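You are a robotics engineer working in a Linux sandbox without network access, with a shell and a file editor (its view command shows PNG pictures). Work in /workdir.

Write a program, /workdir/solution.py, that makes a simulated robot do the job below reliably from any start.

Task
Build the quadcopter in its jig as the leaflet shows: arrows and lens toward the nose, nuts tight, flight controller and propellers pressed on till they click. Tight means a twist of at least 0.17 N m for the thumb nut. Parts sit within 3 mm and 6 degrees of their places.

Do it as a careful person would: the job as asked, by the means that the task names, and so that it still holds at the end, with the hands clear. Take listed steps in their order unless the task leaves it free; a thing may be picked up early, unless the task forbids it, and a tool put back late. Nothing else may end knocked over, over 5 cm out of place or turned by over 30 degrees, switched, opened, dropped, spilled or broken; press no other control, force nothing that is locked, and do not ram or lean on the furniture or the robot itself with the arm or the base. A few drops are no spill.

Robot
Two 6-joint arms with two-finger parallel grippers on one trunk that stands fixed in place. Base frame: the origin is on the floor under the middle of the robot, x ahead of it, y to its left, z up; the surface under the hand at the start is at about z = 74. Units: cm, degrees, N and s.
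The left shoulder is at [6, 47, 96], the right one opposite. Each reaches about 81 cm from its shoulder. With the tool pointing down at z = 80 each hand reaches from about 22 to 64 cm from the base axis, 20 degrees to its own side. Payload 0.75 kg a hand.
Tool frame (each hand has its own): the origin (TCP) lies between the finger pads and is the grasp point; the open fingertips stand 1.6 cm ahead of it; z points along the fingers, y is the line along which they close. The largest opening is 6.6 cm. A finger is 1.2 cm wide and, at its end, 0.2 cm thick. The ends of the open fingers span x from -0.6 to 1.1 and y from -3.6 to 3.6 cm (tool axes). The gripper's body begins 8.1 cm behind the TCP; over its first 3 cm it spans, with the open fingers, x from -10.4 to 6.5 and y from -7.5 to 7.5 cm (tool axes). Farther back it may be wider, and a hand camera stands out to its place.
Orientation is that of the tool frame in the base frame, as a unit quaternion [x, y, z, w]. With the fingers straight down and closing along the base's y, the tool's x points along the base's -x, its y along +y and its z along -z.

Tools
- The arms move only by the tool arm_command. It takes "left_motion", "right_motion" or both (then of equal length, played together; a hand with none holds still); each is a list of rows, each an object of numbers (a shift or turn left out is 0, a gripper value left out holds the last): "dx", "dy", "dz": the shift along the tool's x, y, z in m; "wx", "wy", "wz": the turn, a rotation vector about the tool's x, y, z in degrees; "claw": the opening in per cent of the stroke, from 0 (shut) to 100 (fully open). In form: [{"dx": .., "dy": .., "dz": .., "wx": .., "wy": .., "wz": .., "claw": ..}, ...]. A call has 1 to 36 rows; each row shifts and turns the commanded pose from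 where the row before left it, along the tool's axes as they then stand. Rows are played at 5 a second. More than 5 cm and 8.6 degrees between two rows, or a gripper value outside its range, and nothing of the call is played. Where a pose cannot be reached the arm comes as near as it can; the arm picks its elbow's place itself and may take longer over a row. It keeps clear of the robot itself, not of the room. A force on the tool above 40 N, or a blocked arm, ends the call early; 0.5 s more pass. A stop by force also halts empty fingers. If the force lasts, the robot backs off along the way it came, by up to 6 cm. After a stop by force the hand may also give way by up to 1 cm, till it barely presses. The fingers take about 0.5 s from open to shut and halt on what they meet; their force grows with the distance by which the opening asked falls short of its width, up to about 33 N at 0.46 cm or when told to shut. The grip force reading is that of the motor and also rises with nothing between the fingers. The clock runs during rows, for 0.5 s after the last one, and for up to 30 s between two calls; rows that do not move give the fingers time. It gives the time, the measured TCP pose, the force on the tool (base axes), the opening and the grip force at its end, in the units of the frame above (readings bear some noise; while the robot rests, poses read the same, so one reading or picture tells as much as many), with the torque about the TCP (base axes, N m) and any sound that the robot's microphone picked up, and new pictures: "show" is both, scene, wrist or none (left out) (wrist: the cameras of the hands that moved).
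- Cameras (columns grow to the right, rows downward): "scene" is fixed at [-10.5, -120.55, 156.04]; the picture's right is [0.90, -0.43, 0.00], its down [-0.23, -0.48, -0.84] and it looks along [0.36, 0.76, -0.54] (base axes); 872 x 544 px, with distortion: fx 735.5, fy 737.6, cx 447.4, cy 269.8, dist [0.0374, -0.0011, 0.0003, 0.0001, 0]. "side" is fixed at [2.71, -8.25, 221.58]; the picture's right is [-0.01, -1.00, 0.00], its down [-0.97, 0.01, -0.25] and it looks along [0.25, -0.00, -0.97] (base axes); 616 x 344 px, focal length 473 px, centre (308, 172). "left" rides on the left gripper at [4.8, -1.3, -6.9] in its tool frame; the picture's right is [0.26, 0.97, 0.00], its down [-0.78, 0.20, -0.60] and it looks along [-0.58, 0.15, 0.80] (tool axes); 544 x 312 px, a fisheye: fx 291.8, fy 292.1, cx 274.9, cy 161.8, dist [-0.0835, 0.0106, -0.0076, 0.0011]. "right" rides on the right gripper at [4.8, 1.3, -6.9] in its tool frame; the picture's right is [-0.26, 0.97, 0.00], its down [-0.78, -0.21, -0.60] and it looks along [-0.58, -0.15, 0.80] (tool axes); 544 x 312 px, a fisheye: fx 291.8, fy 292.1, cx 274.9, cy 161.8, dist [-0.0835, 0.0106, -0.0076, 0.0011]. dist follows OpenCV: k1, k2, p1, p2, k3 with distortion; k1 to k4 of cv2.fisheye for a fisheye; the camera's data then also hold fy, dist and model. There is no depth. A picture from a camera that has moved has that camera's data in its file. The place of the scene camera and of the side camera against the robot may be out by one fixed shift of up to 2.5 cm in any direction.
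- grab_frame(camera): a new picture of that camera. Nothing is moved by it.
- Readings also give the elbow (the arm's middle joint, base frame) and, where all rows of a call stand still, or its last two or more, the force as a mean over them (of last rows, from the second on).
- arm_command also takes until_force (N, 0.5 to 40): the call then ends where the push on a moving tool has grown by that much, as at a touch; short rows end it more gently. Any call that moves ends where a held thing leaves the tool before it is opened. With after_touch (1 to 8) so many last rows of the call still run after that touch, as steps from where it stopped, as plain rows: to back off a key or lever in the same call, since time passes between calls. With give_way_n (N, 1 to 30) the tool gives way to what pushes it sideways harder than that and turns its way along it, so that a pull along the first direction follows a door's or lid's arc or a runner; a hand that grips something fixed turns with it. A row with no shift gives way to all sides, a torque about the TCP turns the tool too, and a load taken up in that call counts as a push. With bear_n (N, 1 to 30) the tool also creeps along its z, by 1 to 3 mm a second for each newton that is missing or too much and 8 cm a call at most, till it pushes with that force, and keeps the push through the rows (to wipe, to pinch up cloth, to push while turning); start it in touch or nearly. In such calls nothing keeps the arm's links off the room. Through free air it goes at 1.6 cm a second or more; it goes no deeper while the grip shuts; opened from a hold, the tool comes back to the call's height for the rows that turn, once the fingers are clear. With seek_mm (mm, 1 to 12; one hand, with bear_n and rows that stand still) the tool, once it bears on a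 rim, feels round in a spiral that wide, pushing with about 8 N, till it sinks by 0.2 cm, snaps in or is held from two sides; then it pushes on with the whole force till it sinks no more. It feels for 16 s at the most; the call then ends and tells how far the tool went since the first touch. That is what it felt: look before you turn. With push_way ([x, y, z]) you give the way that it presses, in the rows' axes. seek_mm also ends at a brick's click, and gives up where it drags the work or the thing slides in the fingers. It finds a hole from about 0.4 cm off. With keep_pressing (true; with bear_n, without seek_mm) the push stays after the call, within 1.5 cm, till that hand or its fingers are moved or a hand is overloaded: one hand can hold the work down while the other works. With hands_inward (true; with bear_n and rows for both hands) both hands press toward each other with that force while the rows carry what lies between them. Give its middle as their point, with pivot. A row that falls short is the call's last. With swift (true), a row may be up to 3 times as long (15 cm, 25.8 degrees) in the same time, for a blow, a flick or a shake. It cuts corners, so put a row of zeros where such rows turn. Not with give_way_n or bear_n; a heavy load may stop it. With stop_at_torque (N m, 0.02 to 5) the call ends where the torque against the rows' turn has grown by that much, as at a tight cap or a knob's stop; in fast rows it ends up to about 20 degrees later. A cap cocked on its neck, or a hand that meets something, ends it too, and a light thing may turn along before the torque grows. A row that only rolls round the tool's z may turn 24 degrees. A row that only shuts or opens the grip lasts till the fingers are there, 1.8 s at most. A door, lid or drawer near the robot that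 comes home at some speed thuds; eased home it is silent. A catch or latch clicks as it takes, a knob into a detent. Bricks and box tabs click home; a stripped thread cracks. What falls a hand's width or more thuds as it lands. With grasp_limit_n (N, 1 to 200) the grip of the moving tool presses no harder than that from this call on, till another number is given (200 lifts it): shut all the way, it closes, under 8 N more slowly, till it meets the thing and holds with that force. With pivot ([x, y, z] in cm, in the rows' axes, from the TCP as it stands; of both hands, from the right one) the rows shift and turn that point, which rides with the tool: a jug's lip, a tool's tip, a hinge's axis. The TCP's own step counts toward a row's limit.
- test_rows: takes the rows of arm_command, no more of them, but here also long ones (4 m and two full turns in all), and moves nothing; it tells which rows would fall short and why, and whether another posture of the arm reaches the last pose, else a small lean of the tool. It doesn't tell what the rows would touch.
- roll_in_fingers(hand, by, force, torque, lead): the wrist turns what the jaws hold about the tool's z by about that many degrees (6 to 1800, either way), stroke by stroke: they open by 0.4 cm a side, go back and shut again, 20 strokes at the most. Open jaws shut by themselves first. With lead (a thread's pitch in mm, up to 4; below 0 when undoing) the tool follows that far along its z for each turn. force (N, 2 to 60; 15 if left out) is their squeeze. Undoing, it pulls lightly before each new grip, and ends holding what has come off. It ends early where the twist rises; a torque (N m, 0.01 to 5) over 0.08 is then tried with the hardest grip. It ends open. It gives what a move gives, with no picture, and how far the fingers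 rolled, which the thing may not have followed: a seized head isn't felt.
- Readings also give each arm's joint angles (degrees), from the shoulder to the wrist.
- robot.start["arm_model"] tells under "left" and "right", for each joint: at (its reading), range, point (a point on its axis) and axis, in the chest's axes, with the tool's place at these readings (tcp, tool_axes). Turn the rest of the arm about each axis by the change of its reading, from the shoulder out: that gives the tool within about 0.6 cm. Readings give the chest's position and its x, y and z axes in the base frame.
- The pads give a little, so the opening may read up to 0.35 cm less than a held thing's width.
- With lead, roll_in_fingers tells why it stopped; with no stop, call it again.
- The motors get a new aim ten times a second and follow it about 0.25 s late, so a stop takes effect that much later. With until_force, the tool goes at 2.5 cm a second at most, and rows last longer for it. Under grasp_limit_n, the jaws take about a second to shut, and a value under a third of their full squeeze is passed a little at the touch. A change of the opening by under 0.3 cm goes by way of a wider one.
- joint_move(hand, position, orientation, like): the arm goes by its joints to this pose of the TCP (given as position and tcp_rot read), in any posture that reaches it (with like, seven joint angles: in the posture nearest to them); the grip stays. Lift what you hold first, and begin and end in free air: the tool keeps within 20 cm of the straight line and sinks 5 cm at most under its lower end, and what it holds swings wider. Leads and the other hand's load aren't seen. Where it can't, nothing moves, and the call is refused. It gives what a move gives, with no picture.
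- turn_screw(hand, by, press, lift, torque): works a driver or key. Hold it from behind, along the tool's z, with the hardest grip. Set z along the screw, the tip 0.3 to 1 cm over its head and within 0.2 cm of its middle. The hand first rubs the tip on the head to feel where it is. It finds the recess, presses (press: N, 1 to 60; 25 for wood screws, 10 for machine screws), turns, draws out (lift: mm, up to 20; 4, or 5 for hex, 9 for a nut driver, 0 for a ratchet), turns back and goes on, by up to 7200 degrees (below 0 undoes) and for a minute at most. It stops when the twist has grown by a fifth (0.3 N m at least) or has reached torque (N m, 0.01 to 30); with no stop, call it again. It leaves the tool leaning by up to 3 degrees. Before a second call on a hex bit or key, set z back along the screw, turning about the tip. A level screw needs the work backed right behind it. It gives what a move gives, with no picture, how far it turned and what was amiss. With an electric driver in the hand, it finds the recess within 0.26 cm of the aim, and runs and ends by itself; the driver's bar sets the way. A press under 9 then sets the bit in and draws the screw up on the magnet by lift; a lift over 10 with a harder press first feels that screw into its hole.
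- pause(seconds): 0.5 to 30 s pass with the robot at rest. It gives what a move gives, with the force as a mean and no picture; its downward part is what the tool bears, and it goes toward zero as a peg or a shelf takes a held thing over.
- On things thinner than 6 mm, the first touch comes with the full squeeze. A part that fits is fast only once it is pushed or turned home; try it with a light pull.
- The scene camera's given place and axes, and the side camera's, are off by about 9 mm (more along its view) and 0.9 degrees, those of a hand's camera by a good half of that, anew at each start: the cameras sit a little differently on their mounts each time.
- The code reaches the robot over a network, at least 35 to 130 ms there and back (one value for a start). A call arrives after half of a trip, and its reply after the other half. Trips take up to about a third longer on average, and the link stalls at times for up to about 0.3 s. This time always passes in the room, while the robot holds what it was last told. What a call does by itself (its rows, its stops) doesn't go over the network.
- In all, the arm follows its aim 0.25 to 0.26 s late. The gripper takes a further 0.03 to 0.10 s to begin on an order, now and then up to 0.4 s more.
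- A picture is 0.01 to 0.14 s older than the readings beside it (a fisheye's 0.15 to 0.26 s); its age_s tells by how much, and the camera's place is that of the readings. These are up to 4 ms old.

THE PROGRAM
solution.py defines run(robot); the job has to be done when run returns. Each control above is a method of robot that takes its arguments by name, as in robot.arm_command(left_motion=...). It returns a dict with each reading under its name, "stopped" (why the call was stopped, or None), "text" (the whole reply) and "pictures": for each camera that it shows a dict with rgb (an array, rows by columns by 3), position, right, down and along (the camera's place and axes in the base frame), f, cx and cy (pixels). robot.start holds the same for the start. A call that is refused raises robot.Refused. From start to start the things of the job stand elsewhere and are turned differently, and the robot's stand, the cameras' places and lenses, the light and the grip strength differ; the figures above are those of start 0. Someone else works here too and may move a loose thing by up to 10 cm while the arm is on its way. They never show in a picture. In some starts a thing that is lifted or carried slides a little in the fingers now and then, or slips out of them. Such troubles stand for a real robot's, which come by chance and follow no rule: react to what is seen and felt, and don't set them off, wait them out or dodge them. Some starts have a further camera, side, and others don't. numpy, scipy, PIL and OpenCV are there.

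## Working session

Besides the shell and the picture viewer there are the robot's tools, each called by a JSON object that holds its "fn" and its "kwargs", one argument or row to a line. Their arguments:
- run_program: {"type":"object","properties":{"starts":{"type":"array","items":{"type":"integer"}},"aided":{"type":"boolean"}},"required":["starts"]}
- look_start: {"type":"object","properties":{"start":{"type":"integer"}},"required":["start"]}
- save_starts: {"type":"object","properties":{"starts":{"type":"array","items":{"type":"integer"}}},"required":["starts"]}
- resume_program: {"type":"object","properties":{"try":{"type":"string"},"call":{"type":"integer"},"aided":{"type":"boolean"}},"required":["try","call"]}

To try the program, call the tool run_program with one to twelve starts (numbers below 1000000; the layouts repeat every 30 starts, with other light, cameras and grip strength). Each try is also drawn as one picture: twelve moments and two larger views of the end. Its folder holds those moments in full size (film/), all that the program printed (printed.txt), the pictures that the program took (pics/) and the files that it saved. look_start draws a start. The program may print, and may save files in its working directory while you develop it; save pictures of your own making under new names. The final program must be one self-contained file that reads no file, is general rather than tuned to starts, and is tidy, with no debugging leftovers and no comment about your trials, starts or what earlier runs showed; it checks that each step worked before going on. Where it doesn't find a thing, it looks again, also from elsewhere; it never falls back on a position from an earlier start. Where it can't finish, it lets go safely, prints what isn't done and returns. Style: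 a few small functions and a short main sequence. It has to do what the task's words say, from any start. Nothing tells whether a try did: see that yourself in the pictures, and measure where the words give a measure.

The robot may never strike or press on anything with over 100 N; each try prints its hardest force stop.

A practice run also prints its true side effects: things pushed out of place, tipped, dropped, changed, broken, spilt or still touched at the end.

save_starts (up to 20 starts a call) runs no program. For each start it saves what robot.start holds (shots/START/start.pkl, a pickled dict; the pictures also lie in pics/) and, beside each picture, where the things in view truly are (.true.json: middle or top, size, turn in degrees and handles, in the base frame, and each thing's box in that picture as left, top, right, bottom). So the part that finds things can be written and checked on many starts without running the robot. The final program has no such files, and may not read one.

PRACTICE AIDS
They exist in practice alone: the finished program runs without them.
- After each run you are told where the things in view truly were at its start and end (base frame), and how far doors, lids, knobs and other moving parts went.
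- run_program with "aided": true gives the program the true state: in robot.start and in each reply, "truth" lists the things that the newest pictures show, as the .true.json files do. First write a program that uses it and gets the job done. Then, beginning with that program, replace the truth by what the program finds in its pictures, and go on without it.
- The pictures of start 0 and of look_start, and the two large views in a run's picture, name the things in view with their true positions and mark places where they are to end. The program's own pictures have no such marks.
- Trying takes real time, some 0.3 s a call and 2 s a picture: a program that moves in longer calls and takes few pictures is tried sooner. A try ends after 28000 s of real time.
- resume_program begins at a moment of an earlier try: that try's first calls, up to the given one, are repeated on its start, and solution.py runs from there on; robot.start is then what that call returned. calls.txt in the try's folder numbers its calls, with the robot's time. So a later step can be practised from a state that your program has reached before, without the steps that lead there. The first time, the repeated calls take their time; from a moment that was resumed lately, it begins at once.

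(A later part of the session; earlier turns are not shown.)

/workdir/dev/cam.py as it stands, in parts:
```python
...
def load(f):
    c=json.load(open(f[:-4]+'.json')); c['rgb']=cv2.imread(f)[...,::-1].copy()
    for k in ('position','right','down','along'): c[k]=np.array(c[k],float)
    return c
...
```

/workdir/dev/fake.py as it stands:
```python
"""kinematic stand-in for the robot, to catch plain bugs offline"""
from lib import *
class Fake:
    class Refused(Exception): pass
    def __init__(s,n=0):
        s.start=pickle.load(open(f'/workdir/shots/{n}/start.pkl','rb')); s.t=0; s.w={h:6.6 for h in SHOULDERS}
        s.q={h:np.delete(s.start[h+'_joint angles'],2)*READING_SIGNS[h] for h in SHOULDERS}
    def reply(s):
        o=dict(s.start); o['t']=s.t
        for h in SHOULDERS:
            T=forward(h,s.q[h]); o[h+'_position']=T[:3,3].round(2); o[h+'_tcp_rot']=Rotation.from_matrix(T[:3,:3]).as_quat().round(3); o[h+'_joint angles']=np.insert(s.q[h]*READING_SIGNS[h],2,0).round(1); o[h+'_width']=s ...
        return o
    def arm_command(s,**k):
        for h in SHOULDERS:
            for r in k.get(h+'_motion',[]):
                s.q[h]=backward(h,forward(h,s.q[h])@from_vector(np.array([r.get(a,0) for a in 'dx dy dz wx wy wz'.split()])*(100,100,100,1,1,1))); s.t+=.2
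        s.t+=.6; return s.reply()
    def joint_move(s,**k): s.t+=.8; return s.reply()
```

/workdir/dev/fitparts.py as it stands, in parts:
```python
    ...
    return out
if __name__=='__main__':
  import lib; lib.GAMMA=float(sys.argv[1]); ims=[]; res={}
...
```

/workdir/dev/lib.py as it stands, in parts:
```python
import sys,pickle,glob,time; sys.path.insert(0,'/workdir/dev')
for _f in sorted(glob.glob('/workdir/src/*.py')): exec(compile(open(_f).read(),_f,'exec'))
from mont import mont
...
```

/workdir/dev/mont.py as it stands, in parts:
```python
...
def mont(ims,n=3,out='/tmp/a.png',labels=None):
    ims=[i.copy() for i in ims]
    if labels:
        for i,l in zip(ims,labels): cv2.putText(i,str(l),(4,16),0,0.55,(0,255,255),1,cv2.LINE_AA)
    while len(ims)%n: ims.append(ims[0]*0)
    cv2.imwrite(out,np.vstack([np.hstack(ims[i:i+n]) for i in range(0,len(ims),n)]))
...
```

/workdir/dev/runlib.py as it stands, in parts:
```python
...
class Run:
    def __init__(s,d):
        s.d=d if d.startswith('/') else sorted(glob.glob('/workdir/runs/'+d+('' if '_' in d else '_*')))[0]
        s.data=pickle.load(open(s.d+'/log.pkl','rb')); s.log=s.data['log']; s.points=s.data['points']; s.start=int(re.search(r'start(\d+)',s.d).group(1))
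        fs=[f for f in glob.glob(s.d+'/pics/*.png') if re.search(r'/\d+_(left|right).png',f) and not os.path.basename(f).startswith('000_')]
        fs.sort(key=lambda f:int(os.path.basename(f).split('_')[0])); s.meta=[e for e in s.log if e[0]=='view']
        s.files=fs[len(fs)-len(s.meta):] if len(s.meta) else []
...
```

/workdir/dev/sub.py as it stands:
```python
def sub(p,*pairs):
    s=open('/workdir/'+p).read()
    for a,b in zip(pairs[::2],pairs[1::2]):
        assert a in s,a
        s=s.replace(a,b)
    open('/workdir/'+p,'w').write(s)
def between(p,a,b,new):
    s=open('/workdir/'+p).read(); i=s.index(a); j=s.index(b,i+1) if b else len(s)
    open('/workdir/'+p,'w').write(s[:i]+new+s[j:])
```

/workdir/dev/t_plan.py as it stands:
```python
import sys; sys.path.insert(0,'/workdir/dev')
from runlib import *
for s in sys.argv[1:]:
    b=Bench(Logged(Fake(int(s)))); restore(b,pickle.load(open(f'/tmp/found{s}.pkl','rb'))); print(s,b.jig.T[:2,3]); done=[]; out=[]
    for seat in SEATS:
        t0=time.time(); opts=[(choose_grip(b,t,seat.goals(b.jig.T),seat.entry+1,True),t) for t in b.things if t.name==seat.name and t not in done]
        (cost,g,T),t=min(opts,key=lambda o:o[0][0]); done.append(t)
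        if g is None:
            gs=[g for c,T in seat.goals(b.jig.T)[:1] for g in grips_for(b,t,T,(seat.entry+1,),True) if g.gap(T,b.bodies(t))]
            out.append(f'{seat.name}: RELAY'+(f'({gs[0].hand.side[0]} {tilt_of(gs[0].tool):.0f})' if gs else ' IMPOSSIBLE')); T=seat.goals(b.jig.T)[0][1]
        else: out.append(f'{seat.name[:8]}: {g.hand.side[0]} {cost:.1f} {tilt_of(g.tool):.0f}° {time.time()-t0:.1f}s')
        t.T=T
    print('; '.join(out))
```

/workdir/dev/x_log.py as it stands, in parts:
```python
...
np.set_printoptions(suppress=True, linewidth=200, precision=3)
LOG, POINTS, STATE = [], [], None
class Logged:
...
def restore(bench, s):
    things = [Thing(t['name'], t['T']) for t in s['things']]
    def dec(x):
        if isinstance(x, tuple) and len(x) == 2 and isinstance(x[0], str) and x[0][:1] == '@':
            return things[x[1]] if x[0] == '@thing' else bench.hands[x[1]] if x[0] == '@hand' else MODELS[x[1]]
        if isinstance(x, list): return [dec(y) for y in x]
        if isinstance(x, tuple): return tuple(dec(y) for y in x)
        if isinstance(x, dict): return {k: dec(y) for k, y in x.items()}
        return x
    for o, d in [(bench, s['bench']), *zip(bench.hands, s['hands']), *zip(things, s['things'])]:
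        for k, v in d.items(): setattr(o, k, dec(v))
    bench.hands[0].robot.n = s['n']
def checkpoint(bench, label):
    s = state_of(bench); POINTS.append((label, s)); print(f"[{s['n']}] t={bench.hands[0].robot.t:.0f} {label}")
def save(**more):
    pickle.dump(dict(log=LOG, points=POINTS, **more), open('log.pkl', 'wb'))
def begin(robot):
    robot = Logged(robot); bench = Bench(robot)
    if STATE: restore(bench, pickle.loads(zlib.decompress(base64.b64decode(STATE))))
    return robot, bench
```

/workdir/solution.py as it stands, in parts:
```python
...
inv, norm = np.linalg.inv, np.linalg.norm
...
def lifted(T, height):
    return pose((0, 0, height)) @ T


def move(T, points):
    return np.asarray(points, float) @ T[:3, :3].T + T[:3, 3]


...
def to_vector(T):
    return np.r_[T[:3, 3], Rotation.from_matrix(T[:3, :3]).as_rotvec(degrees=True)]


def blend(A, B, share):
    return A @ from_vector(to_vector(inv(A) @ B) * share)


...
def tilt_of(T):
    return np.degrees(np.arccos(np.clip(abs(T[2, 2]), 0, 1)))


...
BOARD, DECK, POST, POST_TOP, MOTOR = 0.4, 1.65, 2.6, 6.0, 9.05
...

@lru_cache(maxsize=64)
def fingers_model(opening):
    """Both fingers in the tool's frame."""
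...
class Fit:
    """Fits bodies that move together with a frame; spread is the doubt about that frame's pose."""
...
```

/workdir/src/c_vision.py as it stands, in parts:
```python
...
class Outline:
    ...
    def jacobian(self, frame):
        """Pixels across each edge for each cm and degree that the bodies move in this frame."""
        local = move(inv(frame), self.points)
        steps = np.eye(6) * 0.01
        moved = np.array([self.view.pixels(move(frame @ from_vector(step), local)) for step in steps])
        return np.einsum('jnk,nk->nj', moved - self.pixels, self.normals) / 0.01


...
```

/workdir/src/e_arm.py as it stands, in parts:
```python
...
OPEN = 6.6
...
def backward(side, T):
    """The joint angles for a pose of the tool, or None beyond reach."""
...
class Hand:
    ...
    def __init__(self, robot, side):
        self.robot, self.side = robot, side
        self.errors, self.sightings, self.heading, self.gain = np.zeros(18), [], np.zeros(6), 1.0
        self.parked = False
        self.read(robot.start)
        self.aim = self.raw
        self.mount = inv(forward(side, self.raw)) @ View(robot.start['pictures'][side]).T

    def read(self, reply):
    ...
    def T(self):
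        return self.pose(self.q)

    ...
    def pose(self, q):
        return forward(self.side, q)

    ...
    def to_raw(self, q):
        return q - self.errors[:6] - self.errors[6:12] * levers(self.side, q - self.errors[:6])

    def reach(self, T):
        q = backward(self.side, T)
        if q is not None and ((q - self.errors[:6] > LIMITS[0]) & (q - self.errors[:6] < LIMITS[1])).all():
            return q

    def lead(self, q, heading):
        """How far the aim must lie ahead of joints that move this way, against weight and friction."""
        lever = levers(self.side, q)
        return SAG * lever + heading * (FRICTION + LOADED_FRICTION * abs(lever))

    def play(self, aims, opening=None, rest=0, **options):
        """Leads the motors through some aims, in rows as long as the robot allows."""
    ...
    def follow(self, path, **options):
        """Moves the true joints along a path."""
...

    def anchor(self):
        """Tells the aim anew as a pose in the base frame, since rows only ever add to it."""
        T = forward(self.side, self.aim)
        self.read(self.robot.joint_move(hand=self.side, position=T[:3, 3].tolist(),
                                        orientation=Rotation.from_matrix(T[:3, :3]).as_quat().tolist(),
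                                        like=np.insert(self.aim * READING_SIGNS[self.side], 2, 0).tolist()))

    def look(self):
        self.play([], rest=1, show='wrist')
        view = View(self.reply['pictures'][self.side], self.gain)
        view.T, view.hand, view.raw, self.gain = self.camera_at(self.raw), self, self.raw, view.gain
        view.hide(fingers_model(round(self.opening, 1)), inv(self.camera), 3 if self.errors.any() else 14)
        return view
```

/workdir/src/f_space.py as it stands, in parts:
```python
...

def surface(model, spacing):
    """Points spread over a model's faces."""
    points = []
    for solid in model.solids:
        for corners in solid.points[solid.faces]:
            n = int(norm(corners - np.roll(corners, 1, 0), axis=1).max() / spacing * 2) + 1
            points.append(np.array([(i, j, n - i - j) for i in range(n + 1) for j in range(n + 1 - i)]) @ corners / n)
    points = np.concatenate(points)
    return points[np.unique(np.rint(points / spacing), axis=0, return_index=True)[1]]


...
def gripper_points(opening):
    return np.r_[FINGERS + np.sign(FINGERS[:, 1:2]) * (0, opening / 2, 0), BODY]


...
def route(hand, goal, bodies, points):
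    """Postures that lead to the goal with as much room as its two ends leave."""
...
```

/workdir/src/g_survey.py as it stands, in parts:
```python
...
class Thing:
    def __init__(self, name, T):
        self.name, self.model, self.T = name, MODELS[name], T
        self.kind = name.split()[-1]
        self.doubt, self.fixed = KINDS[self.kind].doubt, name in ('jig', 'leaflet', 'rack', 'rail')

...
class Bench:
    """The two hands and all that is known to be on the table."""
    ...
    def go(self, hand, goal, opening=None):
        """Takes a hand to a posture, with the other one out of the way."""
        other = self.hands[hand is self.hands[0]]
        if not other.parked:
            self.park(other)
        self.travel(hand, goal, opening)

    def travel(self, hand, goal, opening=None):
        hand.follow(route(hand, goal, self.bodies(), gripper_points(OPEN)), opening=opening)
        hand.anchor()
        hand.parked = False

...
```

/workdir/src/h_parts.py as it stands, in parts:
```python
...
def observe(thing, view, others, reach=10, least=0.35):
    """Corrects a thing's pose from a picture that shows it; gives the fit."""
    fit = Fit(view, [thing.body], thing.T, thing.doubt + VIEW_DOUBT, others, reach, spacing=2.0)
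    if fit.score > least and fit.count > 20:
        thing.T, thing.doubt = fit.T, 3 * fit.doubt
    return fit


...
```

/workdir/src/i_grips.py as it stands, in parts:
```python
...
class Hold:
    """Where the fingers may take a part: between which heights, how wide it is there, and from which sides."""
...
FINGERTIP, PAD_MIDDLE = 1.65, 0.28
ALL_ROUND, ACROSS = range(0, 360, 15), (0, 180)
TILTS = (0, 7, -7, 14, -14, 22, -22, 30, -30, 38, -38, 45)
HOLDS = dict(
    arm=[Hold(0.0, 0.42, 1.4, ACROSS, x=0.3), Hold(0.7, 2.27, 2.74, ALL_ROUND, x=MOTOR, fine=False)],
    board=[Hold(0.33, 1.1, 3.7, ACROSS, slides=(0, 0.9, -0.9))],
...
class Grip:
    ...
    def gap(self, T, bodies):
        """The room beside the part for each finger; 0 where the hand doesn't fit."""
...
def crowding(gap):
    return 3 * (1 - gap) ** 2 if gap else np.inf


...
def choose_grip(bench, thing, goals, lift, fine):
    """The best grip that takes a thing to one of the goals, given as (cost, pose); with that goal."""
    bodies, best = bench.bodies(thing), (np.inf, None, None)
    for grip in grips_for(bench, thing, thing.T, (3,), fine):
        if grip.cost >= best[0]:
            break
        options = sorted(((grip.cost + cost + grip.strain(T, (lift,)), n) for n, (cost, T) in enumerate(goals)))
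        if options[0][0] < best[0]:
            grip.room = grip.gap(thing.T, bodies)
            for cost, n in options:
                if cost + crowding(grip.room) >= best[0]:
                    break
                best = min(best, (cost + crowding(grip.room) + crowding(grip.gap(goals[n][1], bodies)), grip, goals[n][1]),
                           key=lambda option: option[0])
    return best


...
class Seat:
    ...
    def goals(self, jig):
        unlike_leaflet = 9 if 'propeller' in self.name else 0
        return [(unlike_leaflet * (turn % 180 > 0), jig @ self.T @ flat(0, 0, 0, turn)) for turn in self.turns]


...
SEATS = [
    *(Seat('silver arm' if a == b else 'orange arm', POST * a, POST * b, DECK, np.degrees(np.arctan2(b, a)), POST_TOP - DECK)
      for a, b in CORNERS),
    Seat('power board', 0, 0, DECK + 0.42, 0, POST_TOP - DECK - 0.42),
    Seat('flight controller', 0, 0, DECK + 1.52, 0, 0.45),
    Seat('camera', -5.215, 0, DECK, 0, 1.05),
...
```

```bash
cd /workdir; python3 - <<'EOF'
import sys; sys.path.insert(0,'/workdir/dev')
from sub import *
sub('src/i_grips.py',"TILTS = (0, 7, -7, 14, -14, 22, -22, 30, -30, 38, -38, 45)","TILTS = (0, 7, -7, 13, -13, 19, -19, 24, -24, 29, -29, 34, -34, 39, -39, 44)",
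"Hold(0.0, 0.42, 1.4, ACROSS, x=0.3),","Hold(0.0, 0.42, 1.4, ACROSS, x=0.3), Hold(0.0, 0.42, 1.4, ACROSS, x=-1.1, cost=2),\n        ",
"""    bodies, best = bench.bodies(thing), (np.inf, None, None)
""","""    def gap(grip, T):
        key = grip.width, (T @ grip.tool + 1e-6).round(2).tobytes()
        if key not in gaps:
            gaps[key] = grip.gap(T, bodies)
        return gaps[key]

    bodies, gaps, best = bench.bodies(thing), {}, (np.inf, None, None)
""","crowding(grip.gap(goals[n][1], bodies))","crowding(gap(grip, goals[n][1]))")
sub('src/e_arm.py',"""    def anchor(self):""","""    def line(self, goal, step=1.0, **options):
        \"\"\"Moves the tool straight to a pose, by about one step a row.\"\"\"
        start = self.T
        way = to_vector(inv(start) @ goal)
        count = int(max(norm(way[:3]), norm(way[3:]) / 4) / step) + 1
        path = [backward(self.side, blend(start, goal, (k + 1) / count)) for k in range(count)]
        return self.follow([q for q in path if q is not None], **options)

    def fingers(self, opening, **options):
        return self.play([], opening=opening, rest=2, **options)

    def anchor(self):""")
sub('src/g_survey.py',"""        hand.follow(route(hand, goal, self.bodies(), gripper_points(OPEN)), opening=opening)
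""","""        points = gripper_points(OPEN if opening is not None else hand.opening)
        if hand.load:
            points = np.r_[points, move(hand.held, surface(hand.load.model, 0.7))]
        hand.follow(route(hand, goal, self.bodies(hand.load), points), opening=opening)
""")
sub('src/e_arm.py',"self.parked = False\n","self.parked, self.load, self.held = False, None, None\n")
sub('src/f_space.py',"def surface","@lru_cache(maxsize=64)\ndef surface")
EOF
cat > src/j_moves.py <<'EOF'


# ---------------------------------------------------------------- picking up and setting down

HELD_DOUBT = np.array([0.12, 0.05, 0.12, 1.0, 2.5, 1.0])


def backed(T, way):
    return T @ pose((0, 0, -way))


def settle(hand, goal, across, height):
    """Steers the tool to a pose against the joints' friction; tells whether it got near enough."""
    for step in (1.0, 0.4, 0.4, 0.4, 0.4):
        hand.line(goal, step)
        miss = move(hand.T, (0, 0, 1)) - move(goal, (0, 0, 1))
        print('    settle', miss)
        if norm(miss[:2]) < across and abs(miss[2]) < height:
            return True
    return False


def see_load(bench, hand, view):
    """Corrects how the load lies in the fingers; gives the fit."""
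    tool = view.T @ inv(hand.camera)
    pads = tool @ pose((PAD_MIDDLE, 0, 1.1))
    fit = Fit(view, [(hand.load.model, tool @ hand.held)], pads, HELD_DOUBT, bench.bodies(hand.load), reach=12, spacing=2.0)
    print('    load', hand.load.name, round(fit.score, 2), fit.count, to_vector(inv(pads) @ fit.T))
    if fit.score > 0.35:
        hand.held = inv(tool) @ fit.T @ inv(pads) @ tool @ hand.held
    hand.load.T = tool @ hand.held
    return fit


def see_jig(bench, hand, view):
    """The jig's pose as this hand finds it here."""
    built = [thing for thing in bench.things if thing.mounted]
    fit = Fit(view, [thing.body for thing in built], bench.jig.T, (0.15, 0.15, 0.1, 0.2, 0.2, 0.3), bench.bodies(*built), reach=8)
    print('    jig', round(fit.score, 2), fit.count, to_vector(inv(bench.jig.T) @ fit.T), np.sqrt(np.diag(fit.doubt)))
    return fit.T if fit.score > 0.35 else bench.jig.T


def pick(bench, thing, grip):
    """Takes a thing with a grip; tells whether the hand holds it."""
    hand, others = grip.hand, bench.bodies(thing)
    above = next(q for way in (6, 4, 3) if (q := hand.reach(backed(thing.T @ grip.tool, way))) is not None) 
    bench.go(hand, above, OPEN)
    before = thing.T
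    fit = observe(thing, hand.look(), others, reach=24)
    print('    close', thing.name, round(fit.score, 2), fit.count, to_vector(inv(before) @ thing.T))
    hand.line(backed(thing.T @ grip.tool, 2.2), opening=grip.width + 2 * max(grip.room - 0.2, 0.25))
    before = thing.T
    fit = observe(thing, hand.look(), others)
    print('    near', thing.name, round(fit.score, 2), fit.count, to_vector(inv(before) @ thing.T))
    settle(hand, thing.T @ grip.tool, 0.15, 0.1)
    before = thing.T
    fit = observe(thing, hand.look(), others)
    print('    at', thing.name, round(fit.score, 2), fit.count, to_vector(inv(before) @ thing.T))
    hand.load, hand.held = thing, inv(hand.T) @ thing.T
    hand.fingers(0)
    print('    opening', hand.opening, 'force', hand.reply[f'{hand.side}_grasp_force'], 'held', to_vector(grip.tool @ hand.held))
    pad = move(inv(grip.tool), (0, 0, 0))
    hand.held = pose((0, pad[1] - hand.held[1, 3], 0)) @ hand.held
    hand.line(lifted(hand.T, 3))
    see_load(bench, hand, hand.look())
    see_load(bench, hand, hand.look())


def release(hand, gap=0.35):
    hand.fingers(hand.opening + 2 * gap + 0.2)
    hand.load = None
EOF
sed -i "s/self.doubt, self.fixed = KINDS\[self.kind\].doubt, name in ('jig', 'leaflet', 'rack', 'rail')/self.doubt, self.fixed, self.mounted = KINDS[self.kind].doubt, name in ('jig', 'leaflet', 'rack', 'rail'), name == 'jig'/" src/g_survey.py
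cat > dev/build.py <<'EOF'
"""build.py [extra files] [--state file.pkl | run:label]"""
import sys,glob,pickle,zlib,base64
sys.path.insert(0,'/workdir/dev')
def source(extra=()):
    return ''.join(open(f).read() for f in sorted(glob.glob('/workdir/src/*.py')))+''.join('\n'+open(f).read() for f in extra)
if __name__=='__main__':
    a=sys.argv[1:]; st=None
    if '--state' in a:
        k=a.index('--state'); w=a[k+1]; a=a[:k]
        if w.endswith('.pkl'): st=pickle.load(open(w,'rb'))
        else:
            d,label=w.split(':'); d=sorted(glob.glob('/workdir/runs/'+d+('' if '_' in d else '_*')))[0]
            st=[s for l,s in pickle.load(open(d+'/log.pkl','rb'))['points'] if (str(s['n'])==label if label.isdigit() else label in l)][-1]
        print('resume at call',st['n'])
    s=source(a).rstrip()+'\n'
    if st: s=s.replace('STATE = [], [], None','STATE = [], [], '+repr(base64.b64encode(zlib.compress(pickle.dumps(st)))))
    compile(s,'solution.py','exec'); open('/workdir/solution.py','w').write(s)
EOF
cat > dev/x_e1.py <<'EOF'

def run(robot):
    robot, bench = begin(robot)
    try:
        bench.rejected = []
        seat = SEATS[7]
        for name, near in (('spacer', (46.9, -24.5)),):
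            thing = min((t for t in bench.things if t.name == name), key=lambda t: norm(t.T[:2, 3] - near))
            seat = SEATS[8]
            seat.T[2, 3] = DECK; seat.entry = POST_TOP - DECK
            cost, grip, goal = choose_grip(bench, thing, seat.goals(bench.jig.T), seat.entry + 1, True)
            hand = grip.hand; print(cost, hand.side, tilt_of(grip.tool), grip.room)
            pick(bench, thing, grip)
            bench.go(hand, hand.reach(lifted(goal, seat.entry + 1.5) @ inv(hand.held)))
            view = hand.look(); see_load(bench, hand, view); J = see_jig(bench, hand, view)
            hand.line(lifted(J @ inv(bench.jig.T) @ goal, seat.entry + 0.5) @ inv(hand.held))
            view = hand.look(); see_load(bench, hand, view); J = see_jig(bench, hand, view)
            bench.goal = J @ inv(bench.jig.T) @ goal; bench.active = hand
            checkpoint(bench, 'hover')
    finally:
        save()
EOF
python3 dev/t_plan.py 22 25; python3 dev/t_find.py 0 >/dev/null; python3 dev/build.py dev/x_log.py dev/x_e1.py --state /tmp/found0.pkl
```

```text
22 [50.509  2.142]
silver arm: RELAY(r 34); orange arm: RELAY(l 24); orange a: l 2.1 7° 0.0s; silver arm: RELAY(r 13); power board: RELAY(l 24); flight c: r 7.6 39° 0.4s; camera: r 3.8 19° 0.0s; spacer: l 3.2 19° 0.9s; spacer: r 5.0 24° 1.5s; spacer: r 5.7 34° 0.9s; spacer: l 8.5 39° 0.1s; top plat: r 4.0 24° 0.1s; nut: l 2.5 13° 0.6s; nut: r 4.0 24° 0.6s; nut: r 4.0 24° 0.2s; nut: r 2.2 13° 0.1s; white pr: l 3.9 19° 0.1s; orange p: r 4.4 24° 0.0s; orange p: l 2.3 13° 0.0s; white pr: r 0.0 0° 0.0s
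25 [46.279 -3.244]
silver arm: RELAY(r 19); orange a: l 7.8 29° 0.1s; orange a: l 2.1 7° 0.0s; silver arm: RELAY(r 0); power bo: r 1.2 7° 0.1s; flight controller: RELAY(r 0); camera: r 0.0 0° 0.0s; spacer: r 2.5 13° 0.6s; spacer: r 1.2 7° 1.1s; spacer: r 1.2 7° 0.4s; spacer: r 0.8 0° 0.1s; top plat: r 1.2 7° 0.1s; nut: r 2.3 13° 0.4s; nut: r 1.2 7° 0.4s; nut: r 1.2 7° 0.2s; nut: r 0.7 0° 0.1s; white propeller: RELAY(l 19); orange p: r 1.3 7° 0.0s; orange propeller: RELAY(l 0); white propeller: RELAY(r 0)
resume at call 121
```

{"fn": "resume_program", "kwargs": {
  "try": "009_start0",
  "call": 121
}}

```text
start 0: the program crashed; ended at 196 s after 0 calls; force stops 0; side effects: none; picture: runs/010_start0/film.png
truly, at the start (base frame, cm): orange motor arm middle [38.1, 34.8, 75.8], turned 149.0 degrees; silver motor arm middle [30.1, 16.3, 76.3], turned 80.0 degrees; orange motor arm middle [36.8, 18.7, 76.3], turned 94.0 degrees; silver motor arm middle [48.6, 27.8, 75.8], turned -101.0 degrees; power board middle [28.4, -36.1, 74.8], turned 180.0 degrees; nose camera middle [64.3, -47.7, 75.4], turned -128.0 degrees; red spacer middle [29.1, -14.6, 75.3], turned 91.0 degrees; red spacer middle [46.9, -24.5, 75.3], turned 97.0 degrees; red spacer middle [61.3, -4.8, 75.3], turned -32.0 degrees; red spacer middle [31.6, -46.4, 75.3], turned 108.0 degrees; top plate middle [47.4, -60.9, 74.7], turned 50.0 degrees; orange propeller middle [65.9, 20.4, 74.9], turned 138.0 degrees; white propeller middle [41.0, -26.8, 74.9], turned -26.0 degrees; orange propeller middle [54.6, -46.6, 74.9], turned 142.0 degrees; white propeller middle [41.7, 4.8, 74.9], turned 90.0 degrees; flight controller middle [33.2, -23.6, 74.6], turned 28.0 degrees
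truly, at the end (base frame, cm): orange motor arm middle [38.1, 34.8, 75.8], turned 149.0 degrees; silver motor arm middle [30.1, 16.3, 76.3], turned 80.0 degrees; orange motor arm middle [36.8, 18.7, 76.3], turned 94.0 degrees; silver motor arm middle [48.6, 27.8, 75.8], turned -101.0 degrees; power board middle [28.4, -36.1, 74.8], turned 180.0 degrees; nose camera middle [64.3, -47.7, 75.4], turned -128.0 degrees; red spacer middle [29.1, -14.6, 75.3], turned 91.0 degrees; red spacer middle [46.9, -24.5, 75.3], turned 97.0 degrees; red spacer middle [61.3, -4.8, 75.3], turned -32.0 degrees; red spacer middle [31.6, -46.4, 75.3], turned 108.0 degrees; top plate middle [47.4, -60.9, 74.7], turned 50.0 degrees; orange propeller middle [65.9, 20.4, 74.9], turned 138.0 degrees; white propeller middle [41.0, -26.8, 74.9], turned -26.0 degrees; orange propeller middle [54.6, -46.6, 74.9], turned 142.0 degrees; white propeller middle [41.7, 4.8, 74.9], turned 90.0 degrees; flight controller middle [33.2, -23.6, 74.6], turned 28.0 degrees
Traceback (most recent call last):
  File "solution.py", line 1325, in run
    robot, bench = begin(robot)
                   ~~~~~^^^^^^^
  File "solution.py", line 1319, in begin
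    robot = Logged(robot); bench = Bench(robot)
                                   ~~~~~^^^^^^^
  File "solution.py", line 890, in __init__
    self.hands = [Hand(robot, side) for side in ('left', 'right')]
                  ~~~~^^^^^^^^^^^^^
  File "solution.py", line 670, in __init__
    self.mount = inv(forward(side, self.raw)) @ View(robot.start['pictures'][side]).T
                                                     ~~~~~~~~~~~~~~~~~~~~~~~^^^^^^
KeyError: 'left'
```

```bash
cd /workdir; python3 - <<'EOF'
import sys; sys.path.insert(0,'/workdir/dev')
from sub import *
sub('dev/x_log.py',"    robot = Logged(robot); bench = Bench(robot)\n","""    robot = Logged(robot)
    if STATE:
        pic = dict(rgb=np.zeros((9, 9, 3), np.uint8), f=1, fy=1, cx=1, cy=1, dist=[0] * 4, right=(1, 0, 0), down=(0, 1, 0), along=(0, 0, 1), position=(0, 0, 0))
        robot.start = dict(robot.start, pictures=dict(left=pic, right=pic))
    bench = Bench(robot)
""","things = [Thing(t['name'], t['T']) for t in s['things']]","things = [Thing(t['name'], t['T']) for t in s['things']]")
EOF
cat > dev/show.py <<'EOF'
"""show.py run first_call last_call [cols] [scale] [-p plain] [-c crop]"""
import sys; sys.path.insert(0,'/workdir/dev')
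from runlib import *
a=[x for x in sys.argv[1:] if x[0]!='-']; r=Run(a[0]); lo,hi=int(a[1]),int(a[2]); cols=int(a[3]) if len(a)>3 else 3; sc=float(a[4]) if len(a)>4 else 1.15
ims=[];lab=[]
for i,e in enumerate(r.meta):
    if not lo<=e[1]<=hi: continue
    im=cv2.resize(np.clip(cv2.imread(r.files[i])*np.float32(e[3]['gain']*np.ones(3))[::-1],0,255).astype(np.uint8),None,fx=sc,fy=sc,interpolation=cv2.INTER_CUBIC); l=f'{e[1]}{e[2][0]}'
    fits=[f[3] for f in r.log if f[0]=='fit' and f[1]==e[1]][-3:]
    for f in fits if '-p' not in sys.argv else []:
        l+=f" {f['score']:.2f}"
        for p,g in zip(f['pixels'],f['good']): cv2.circle(im,tuple(np.rint(((p+.5)*sc-.5)*16).astype(int).tolist()),11,(0,255,0) if g else (255,0,255),-1,cv2.LINE_AA,4)
    im=im[::-1,::-1]
    if '-c' in sys.argv: im=im[int(20*sc):int(290*sc),int(135*sc):int(405*sc)]
    ims.append(im.copy()); lab.append(l)
mont(ims,cols,labels=lab)
EOF
python3 dev/build.py dev/x_log.py dev/x_e1.py --state /tmp/found0.pkl
```

```text
resume at call 121
```

{"fn": "resume_program", "kwargs": {
  "try": "009_start0",
  "call": 121
}}

```text
start 0: the program ran to its end; ended at 216 s after 16 calls; force stops 0; side effects: quad spacer1 is still touched; quad spacer1 does not stay where it was left; picture: runs/011_start0/film.png
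truly, at the start (base frame, cm): orange motor arm middle [38.1, 34.8, 75.8], turned 149.0 degrees; silver motor arm middle [30.1, 16.3, 76.3], turned 80.0 degrees; orange motor arm middle [36.8, 18.7, 76.3], turned 94.0 degrees; silver motor arm middle [48.6, 27.8, 75.8], turned -101.0 degrees; power board middle [28.4, -36.1, 74.8], turned 180.0 degrees; nose camera middle [64.3, -47.7, 75.4], turned -128.0 degrees; red spacer middle [29.1, -14.6, 75.3], turned 91.0 degrees; red spacer middle [46.9, -24.5, 75.3], turned 97.0 degrees; red spacer middle [61.3, -4.8, 75.3], turned -32.0 degrees; red spacer middle [31.6, -46.4, 75.3], turned 108.0 degrees; top plate middle [47.4, -60.9, 74.7], turned 50.0 degrees; orange propeller middle [65.9, 20.4, 74.9], turned 138.0 degrees; white propeller middle [41.0, -26.8, 74.9], turned -26.0 degrees; orange propeller middle [54.6, -46.6, 74.9], turned 142.0 degrees; white propeller middle [41.7, 4.8, 74.9], turned 90.0 degrees; flight controller middle [33.2, -23.6, 74.6], turned 28.0 degrees
truly, at the end (base frame, cm): orange motor arm middle [38.1, 34.8, 75.8], turned 149.0 degrees; silver motor arm middle [30.1, 16.3, 76.3], turned 80.0 degrees; orange motor arm middle [36.8, 18.7, 76.3], turned 94.0 degrees; silver motor arm middle [48.6, 27.8, 75.8], turned -101.0 degrees; power board middle [28.4, -36.1, 74.8], turned 180.0 degrees; nose camera middle [64.3, -47.7, 75.4], turned -128.0 degrees; red spacer middle [29.1, -14.6, 75.3], turned 91.0 degrees; red spacer middle [48.6, -10.7, 82.1], turned 95.0 degrees; red spacer middle [61.3, -4.8, 75.3], turned -32.0 degrees; red spacer middle [31.6, -46.4, 75.3], turned 108.0 degrees; top plate middle [47.4, -60.9, 74.7], turned 50.0 degrees; orange propeller middle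 [65.9, 20.4, 74.9], turned 138.0 degrees; white propeller middle [41.0, -26.8, 74.9], turned -26.0 degrees; orange propeller middle [54.6, -46.6, 74.9], turned 142.0 degrees; white propeller middle [41.7, 4.8, 74.9], turned 90.0 degrees; flight controller middle [33.2, -23.6, 74.6], turned 28.0 degrees
0.0 right 0.0 1.0
    close spacer 0.78 92 [ 0.054  0.006 -0.044 -0.732  0.856  0.111]
    near spacer 0.75 122 [-0.04   0.003  0.035  0.145  0.15   0.377]
    settle [0.001 0.045 0.094]
    at spacer 0.74 146 [-0.017 -0.012  0.047 -0.12  -0.098  2.759]
    opening 1.17 force 32.8 held [-0.005 -0.07  -0.028 -0.156 -0.165  2.948]
    load spacer 0.71 90 [ 0.006  0.019 -0.02  -0.198  0.05  -0.005]
    load spacer 0.7 93 [ 0.01   0.003 -0.017 -0.056 -0.097 -0.002]
    load spacer 0.7 91 [ 0.007 -0.    -0.005 -0.015 -0.013 -0.005]
    jig 0.92 427 [-0.022  0.023  0.059  0.123 -0.125  0.005] [0.016 0.011 0.023 0.101 0.141 0.103]
    load spacer 0.69 91 [-0.002 -0.    -0.001 -0.068 -0.244 -0.001]
    jig 0.91 439 [-0.023  0.022  0.053  0.14  -0.13  -0.059] [0.016 0.011 0.022 0.095 0.138 0.099]
[137] t=216 hover
```

```bash
cd /workdir; cat runs/011_start0/calls.txt | tail -3; python3 dev/show.py 011 0 200 3 1.2
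```

```text
135 214.7 s arm_command
136 215.5 s arm_command
137 216.3 s arm_command
```

View /tmp/a.png

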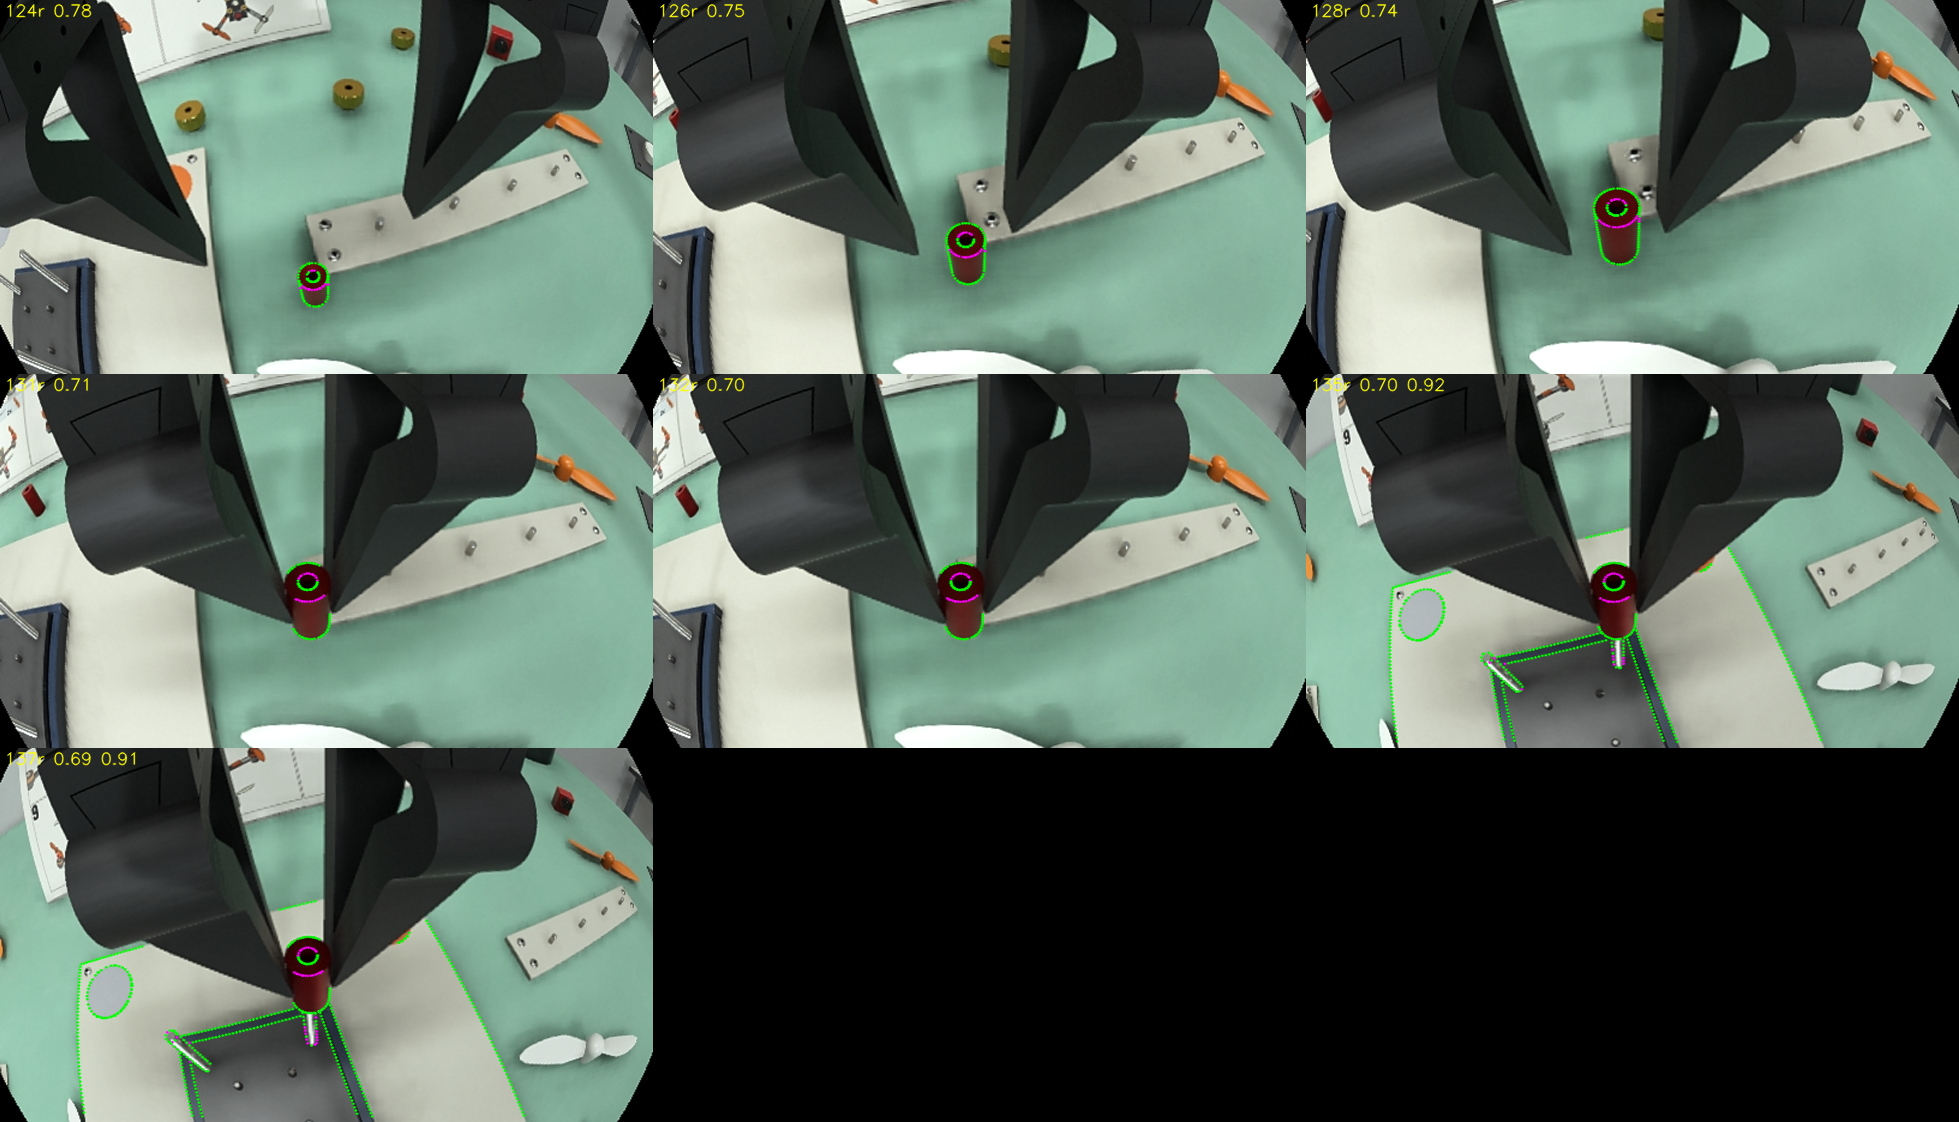

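```bash
cd /workdir; cat > dev/x_e2.py <<'EOF'

def run(robot):
    robot, bench = begin(robot)
    try:
        hand = bench.active; top = lifted(bench.goal, POST_TOP - DECK); rng = np.random.default_rng(0)
        where = lambda: (hand.T @ hand.held)[:3, 3] - top[:3, 3]
        for k in range(22):
            off = rng.uniform(-.25, .25, 2) * (k > 3)
            at = lambda z: pose((*off, z)) @ top @ inv(hand.held)
            hand.line(at(0.9)); hand.line(at(0.3), .3); track = [where()]
            for z in (0.1, -0.1, -0.3, -0.6, -1.0):
                hand.line(at(z), .1); track.append(where())
            print(k, (off * 10).round(1), ' | '.join('%.1f %.1f %.1f' % tuple(10 * p) for p in track), hand.reply['right_contact_force'])
            hand.line(lifted(hand.T, 0.6 - where()[2]), .5)
        view = hand.look(); see_load(bench, hand, view); J = see_jig(bench, hand, view)
    finally:
        save()
EOF
python3 dev/build.py dev/x_log.py dev/x_e2.py --state 011:hover
```

```text
resume at call 137
```

{"fn": "resume_program", "kwargs": {
  "try": "011_start0",
  "call": 137
}}

```text
start 0: the program ran to its end; ended at 459 s after 177 calls; force stops 0; side effects: quad spacer1 is still touched; picture: runs/012_start0/film.png
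truly, at the start (base frame, cm): orange motor arm middle [38.1, 34.8, 75.8], turned 149.0 degrees; silver motor arm middle [30.1, 16.3, 76.3], turned 80.0 degrees; orange motor arm middle [36.8, 18.7, 76.3], turned 94.0 degrees; silver motor arm middle [48.6, 27.8, 75.8], turned -101.0 degrees; power board middle [28.4, -36.1, 74.8], turned 180.0 degrees; nose camera middle [64.3, -47.7, 75.4], turned -128.0 degrees; red spacer middle [29.1, -14.6, 75.3], turned 91.0 degrees; red spacer middle [46.9, -24.5, 75.3], turned 97.0 degrees; red spacer middle [61.3, -4.8, 75.3], turned -32.0 degrees; red spacer middle [31.6, -46.4, 75.3], turned 108.0 degrees; top plate middle [47.4, -60.9, 74.7], turned 50.0 degrees; orange propeller middle [65.9, 20.4, 74.9], turned 138.0 degrees; white propeller middle [41.0, -26.8, 74.9], turned -26.0 degrees; orange propeller middle [54.6, -46.6, 74.9], turned 142.0 degrees; white propeller middle [41.7, 4.8, 74.9], turned 90.0 degrees; flight controller middle [33.2, -23.6, 74.6], turned 28.0 degrees
truly, at the end (base frame, cm): orange motor arm middle [38.1, 34.8, 75.8], turned 149.0 degrees; silver motor arm middle [30.1, 16.3, 76.3], turned 80.0 degrees; orange motor arm middle [36.8, 18.7, 76.3], turned 94.0 degrees; silver motor arm middle [48.6, 27.8, 75.8], turned -101.0 degrees; power board middle [28.4, -36.1, 74.8], turned 180.0 degrees; nose camera middle [64.3, -47.7, 75.4], turned -128.0 degrees; red spacer middle [29.1, -14.6, 75.3], turned 91.0 degrees; red spacer middle [48.7, -10.7, 82.4], turned 108.0 degrees; red spacer middle [61.3, -4.8, 75.3], turned -32.0 degrees; red spacer middle [31.6, -46.4, 75.3], turned 108.0 degrees; top plate middle [47.4, -60.9, 74.7], turned 50.0 degrees; orange propeller middle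 [65.9, 20.4, 74.9], turned 138.0 degrees; white propeller middle [41.0, -26.8, 74.9], turned -26.0 degrees; orange propeller middle [54.6, -46.6, 74.9], turned 142.0 degrees; white propeller middle [41.7, 4.8, 74.9], turned 90.0 degrees; flight controller middle [33.2, -23.6, 74.6], turned 28.0 degrees
1.0 -1.3 -7.6 | -0.5 -0.9 -8.3 [-3.9, -3.8, 1.4]
3 [0. 0.] -0.1 -0.4 0.8 | 0.0 0.5 0.5 | 0.3 0.5 0.2 | 0.5 0.5 0.1 | 1.5 0.7 0.1 | 3.5 1.3 -0.5 [5.3, 4.8, 11.0]
4 [0.2 2.2] -0.8 2.0 2.6 | 0.4 2.8 2.3 | 0.0 2.1 0.0 | 0.9 2.3 -0.1 | 1.9 2.6 -0.5 | 2.7 2.5 -0.3 [-0.3, -0.9, 10.5]
5 [ 1.6 -2.5] 1.9 -1.9 4.1 | 2.4 -1.8 3.3 | 2.7 -1.9 1.4 | 3.3 -1.8 0.3 | 3.8 -1.9 -0.9 | 2.4 -3.4 -8.5 [-4.3, -3.6, 2.5]
6 [ 1.8 -2.3] 2.5 -0.1 5.4 | 1.1 -2.3 -0.2 | 0.4 -2.9 -0.2 | 1.0 -2.6 -0.2 | 3.7 -0.3 -0.9 | 2.3 -1.6 -8.1 [-2.0, -1.6, 2.2]
7 [ 1.1 -1.6] 0.1 -1.4 3.0 | 0.5 -2.1 0.4 | 1.0 -1.0 0.2 | 3.2 -0.6 -1.8 | 2.9 -1.5 -3.6 | 3.6 0.1 -6.6 [1.1, 1.7, 3.1]
8 [1.8 0.2] 0.5 0.6 4.8 | 0.0 -0.0 1.2 | 1.7 1.7 0.8 | 2.6 2.1 -0.3 | 4.1 3.0 -0.8 | 4.4 2.6 -0.4 [2.0, 1.2, 8.1]
9 [-1.  -0.4] -1.8 -0.7 2.8 | -2.4 -1.3 0.9 | -0.9 -0.7 0.2 | 0.3 0.8 0.0 | 0.9 1.1 -0.3 | 1.9 2.2 -0.4 [-6.9, -6.6, 6.5]
10 [-2.4 -1.9] 0.3 -0.6 6.0 | -0.6 0.0 4.4 | -0.2 -0.7 2.2 | -0.7 -1.7 0.0 | 0.9 -0.8 -0.3 | 2.0 -2.3 -5.8 [-1.6, -0.6, 2.8]
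11 [0.9 0.7] -1.2 0.1 2.7 | -1.2 0.6 1.1 | -0.2 1.4 0.0 | 0.5 1.1 -0.3 | 2.9 2.2 -0.6 | 3.6 2.3 -0.7 [1.3, 1.7, 9.0]
12 [ 0.6 -0.6] -0.8 -1.0 3.1 | -0.4 -1.0 0.0 | 0.2 -0.3 0.2 | 1.5 0.8 -0.2 | 2.4 -1.3 -5.0 | 3.1 0.2 -8.4 [2.9, 2.7, 1.9]
13 [2.5 2.4] 1.2 2.0 4.8 | 0.5 1.4 0.1 | 2.0 2.8 -0.3 | 2.5 3.3 -0.4 | 2.6 3.4 -0.2 | 5.6 5.4 -0.7 [2.9, 1.2, 8.7]
14 [0.9 0.8] -1.1 0.9 2.6 | 0.1 1.8 2.4 | -0.5 1.1 0.1 | 2.5 2.7 -0.0 | 2.8 2.5 -0.3 | 3.6 2.9 -0.5 [-0.2, 0.7, 9.2]
15 [ 0.9 -0.6] -1.8 -2.2 2.8 | -0.9 -1.6 0.3 | -0.3 -0.9 0.1 | 1.5 -1.6 -0.2 | 1.7 -0.9 -4.5 | 1.9 -1.0 -8.9 [2.6, 3.3, 1.2]
16 [-1.8  1.1] -0.0 2.3 5.5 | -2.4 1.3 0.2 | -2.4 1.3 0.2 | -2.1 1.4 0.1 | 0.1 2.9 -0.2 | 1.6 4.0 -0.2 [0.5, 1.6, 9.6]
17 [ 0.1 -0.9] 1.6 -1.9 4.6 | 0.6 0.5 3.2 | -0.7 -1.1 0.3 | 0.8 0.3 0.0 | 1.9 0.2 -0.7 | 1.5 -1.3 -6.5 [-5.1, -5.0, 1.9]
18 [-0.1  1.9] -1.8 1.8 2.8 | -1.7 1.5 0.9 | -0.5 1.9 1.0 | 0.4 2.7 0.5 | 1.1 2.6 -0.4 | 1.8 3.0 -0.6 [-2.6, -1.8, 8.6]
19 [ 2.2 -0.7] -0.4 -1.0 5.3 | -1.1 -1.7 0.7 | 0.1 -1.1 0.1 | 0.1 -1.1 0.0 | 0.8 -0.8 -0.4 | 1.9 -1.0 -10.4 [-9.0, -7.3, -0.1]
20 [ 0.4 -0.9] -1.1 -1.5 2.1 | 0.1 -0.4 1.1 | 0.6 -0.1 0.7 | 1.4 0.0 0.3 | 2.0 -1.1 -3.4 | 1.7 -1.2 -7.3 [-5.5, -4.8, 1.7]
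21 [ 0.5 -0.8] -0.8 -2.5 2.8 | 0.9 -1.2 2.5 | 1.2 -0.8 2.2 | 1.8 -0.4 0.4 | 1.8 -1.2 -3.2 | 2.5 -0.2 -6.5 [0.0, 0.9, 2.6]
    load spacer 0.42 90 [-0.012 -0.009 -0.038  0.244  2.798 -0.018]
    jig 0.9 446 [-0.014  0.039  0.072  0.178 -0.112 -0.059] [0.015 0.01  0.023 0.095 0.14  0.092]
```

```bash
cd /workdir; head -4 runs/012_start0/printed.txt; python3 dev/show.py 012 0 400 1 2.5 -c
```

```text
0 [ 0. -0.] -0.4 -0.2 3.4 | -0.3 -0.1 0.9 | 0.0 0.2 0.2 | -0.2 0.3 -2.6 | -0.0 0.6 -5.8 | -0.0 0.6 -10.2 [1.8, 0.5, 2.6]
1 [-0. -0.] -2.6 -1.2 0.3 | 1.3 1.3 -0.1 | 0.1 0.3 -0.9 | 0.3 0.5 -0.9 | -1.1 -1.4 -7.4 | -0.6 -0.9 -10.8 [1.7, 3.6, 1.8]
2 [0. 0.] -1.0 -0.3 1.6 | -1.9 -0.7 0.1 | 0.4 -0.1 -1.4 | 0.2 0.0 -3.1 | -1.0 -1.3 -7.6 | -0.5 -0.9 -8.3 [-3.9, -3.8, 1.4]
3 [0. 0.] -0.1 -0.4 0.8 | 0.0 0.5 0.5 | 0.3 0.5 0.2 | 0.5 0.5 0.1 | 1.5 0.7 0.1 | 3.5 1.3 -0.5 [5.3, 4.8, 11.0]
```

View /tmp/a.png

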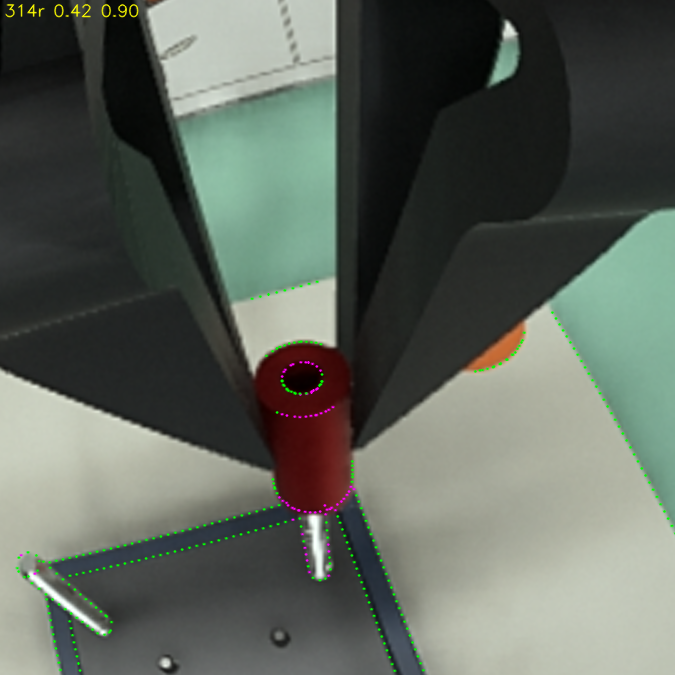

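```bash
cd /workdir; cat > dev/x_e3.py <<'EOF'

def run(robot):
    robot, bench = begin(robot)
    try:
        hand = bench.active; top = lifted(bench.goal, POST_TOP - DECK); rng = np.random.default_rng(0)
        q0 = hand.reach(lifted(top, 1.5) @ inv(hand.held)); s = np.ones(6); print(q0)
        base = hand.to_raw(q0) + hand.lead(q0, s); J = jacobian(hand.side, q0, top[:3, 3])[:3]; print(J * 10)
        for d, mode in ((1.0, 0), (2.0, 0), (2.0, 1), (4.0, 0)):
            R, C, S = [], [], []
            for k in range(10):
                aim = base + rng.uniform(-.2, .2, 6)
                start = aim - s * d - 2 * (hand.lead(q0, s) - hand.lead(q0, 0))
                if mode == 0:
                    hand.play([start], rest=1); hand.play([aim], rest=1)
                else:
                    hand.play([start, start, start, aim, aim, aim - (hand.lead(q0, s) - hand.lead(q0, 0))])
                R.append(hand.raw - aim + hand.lead(q0, s)); r = hand.raw
                hand.play([hand.raw + hand.lead(q0, np.array([0, .8, 0, 0, 0, 0]))], rest=1); C.append(hand.raw - r); r = hand.raw
                hand.play([hand.aim + (0, .7, 0, 0, 0, 0)]); S.append(hand.raw - r)
            R, C, S = map(np.array, (R, C, S))
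            print('d', d, mode, 'mean', R.mean(0), 'sd', R.std(0), 'tip sd mm', (R @ J.T).std(0) * 10)
            print('   centre', C.mean(0), C.std(0)); print('   shoulder', S.mean(0), S.std(0))
    finally:
        save()
EOF
python3 dev/build.py dev/x_log.py dev/x_e3.py --state 011:hover
```

```text
resume at call 137
```

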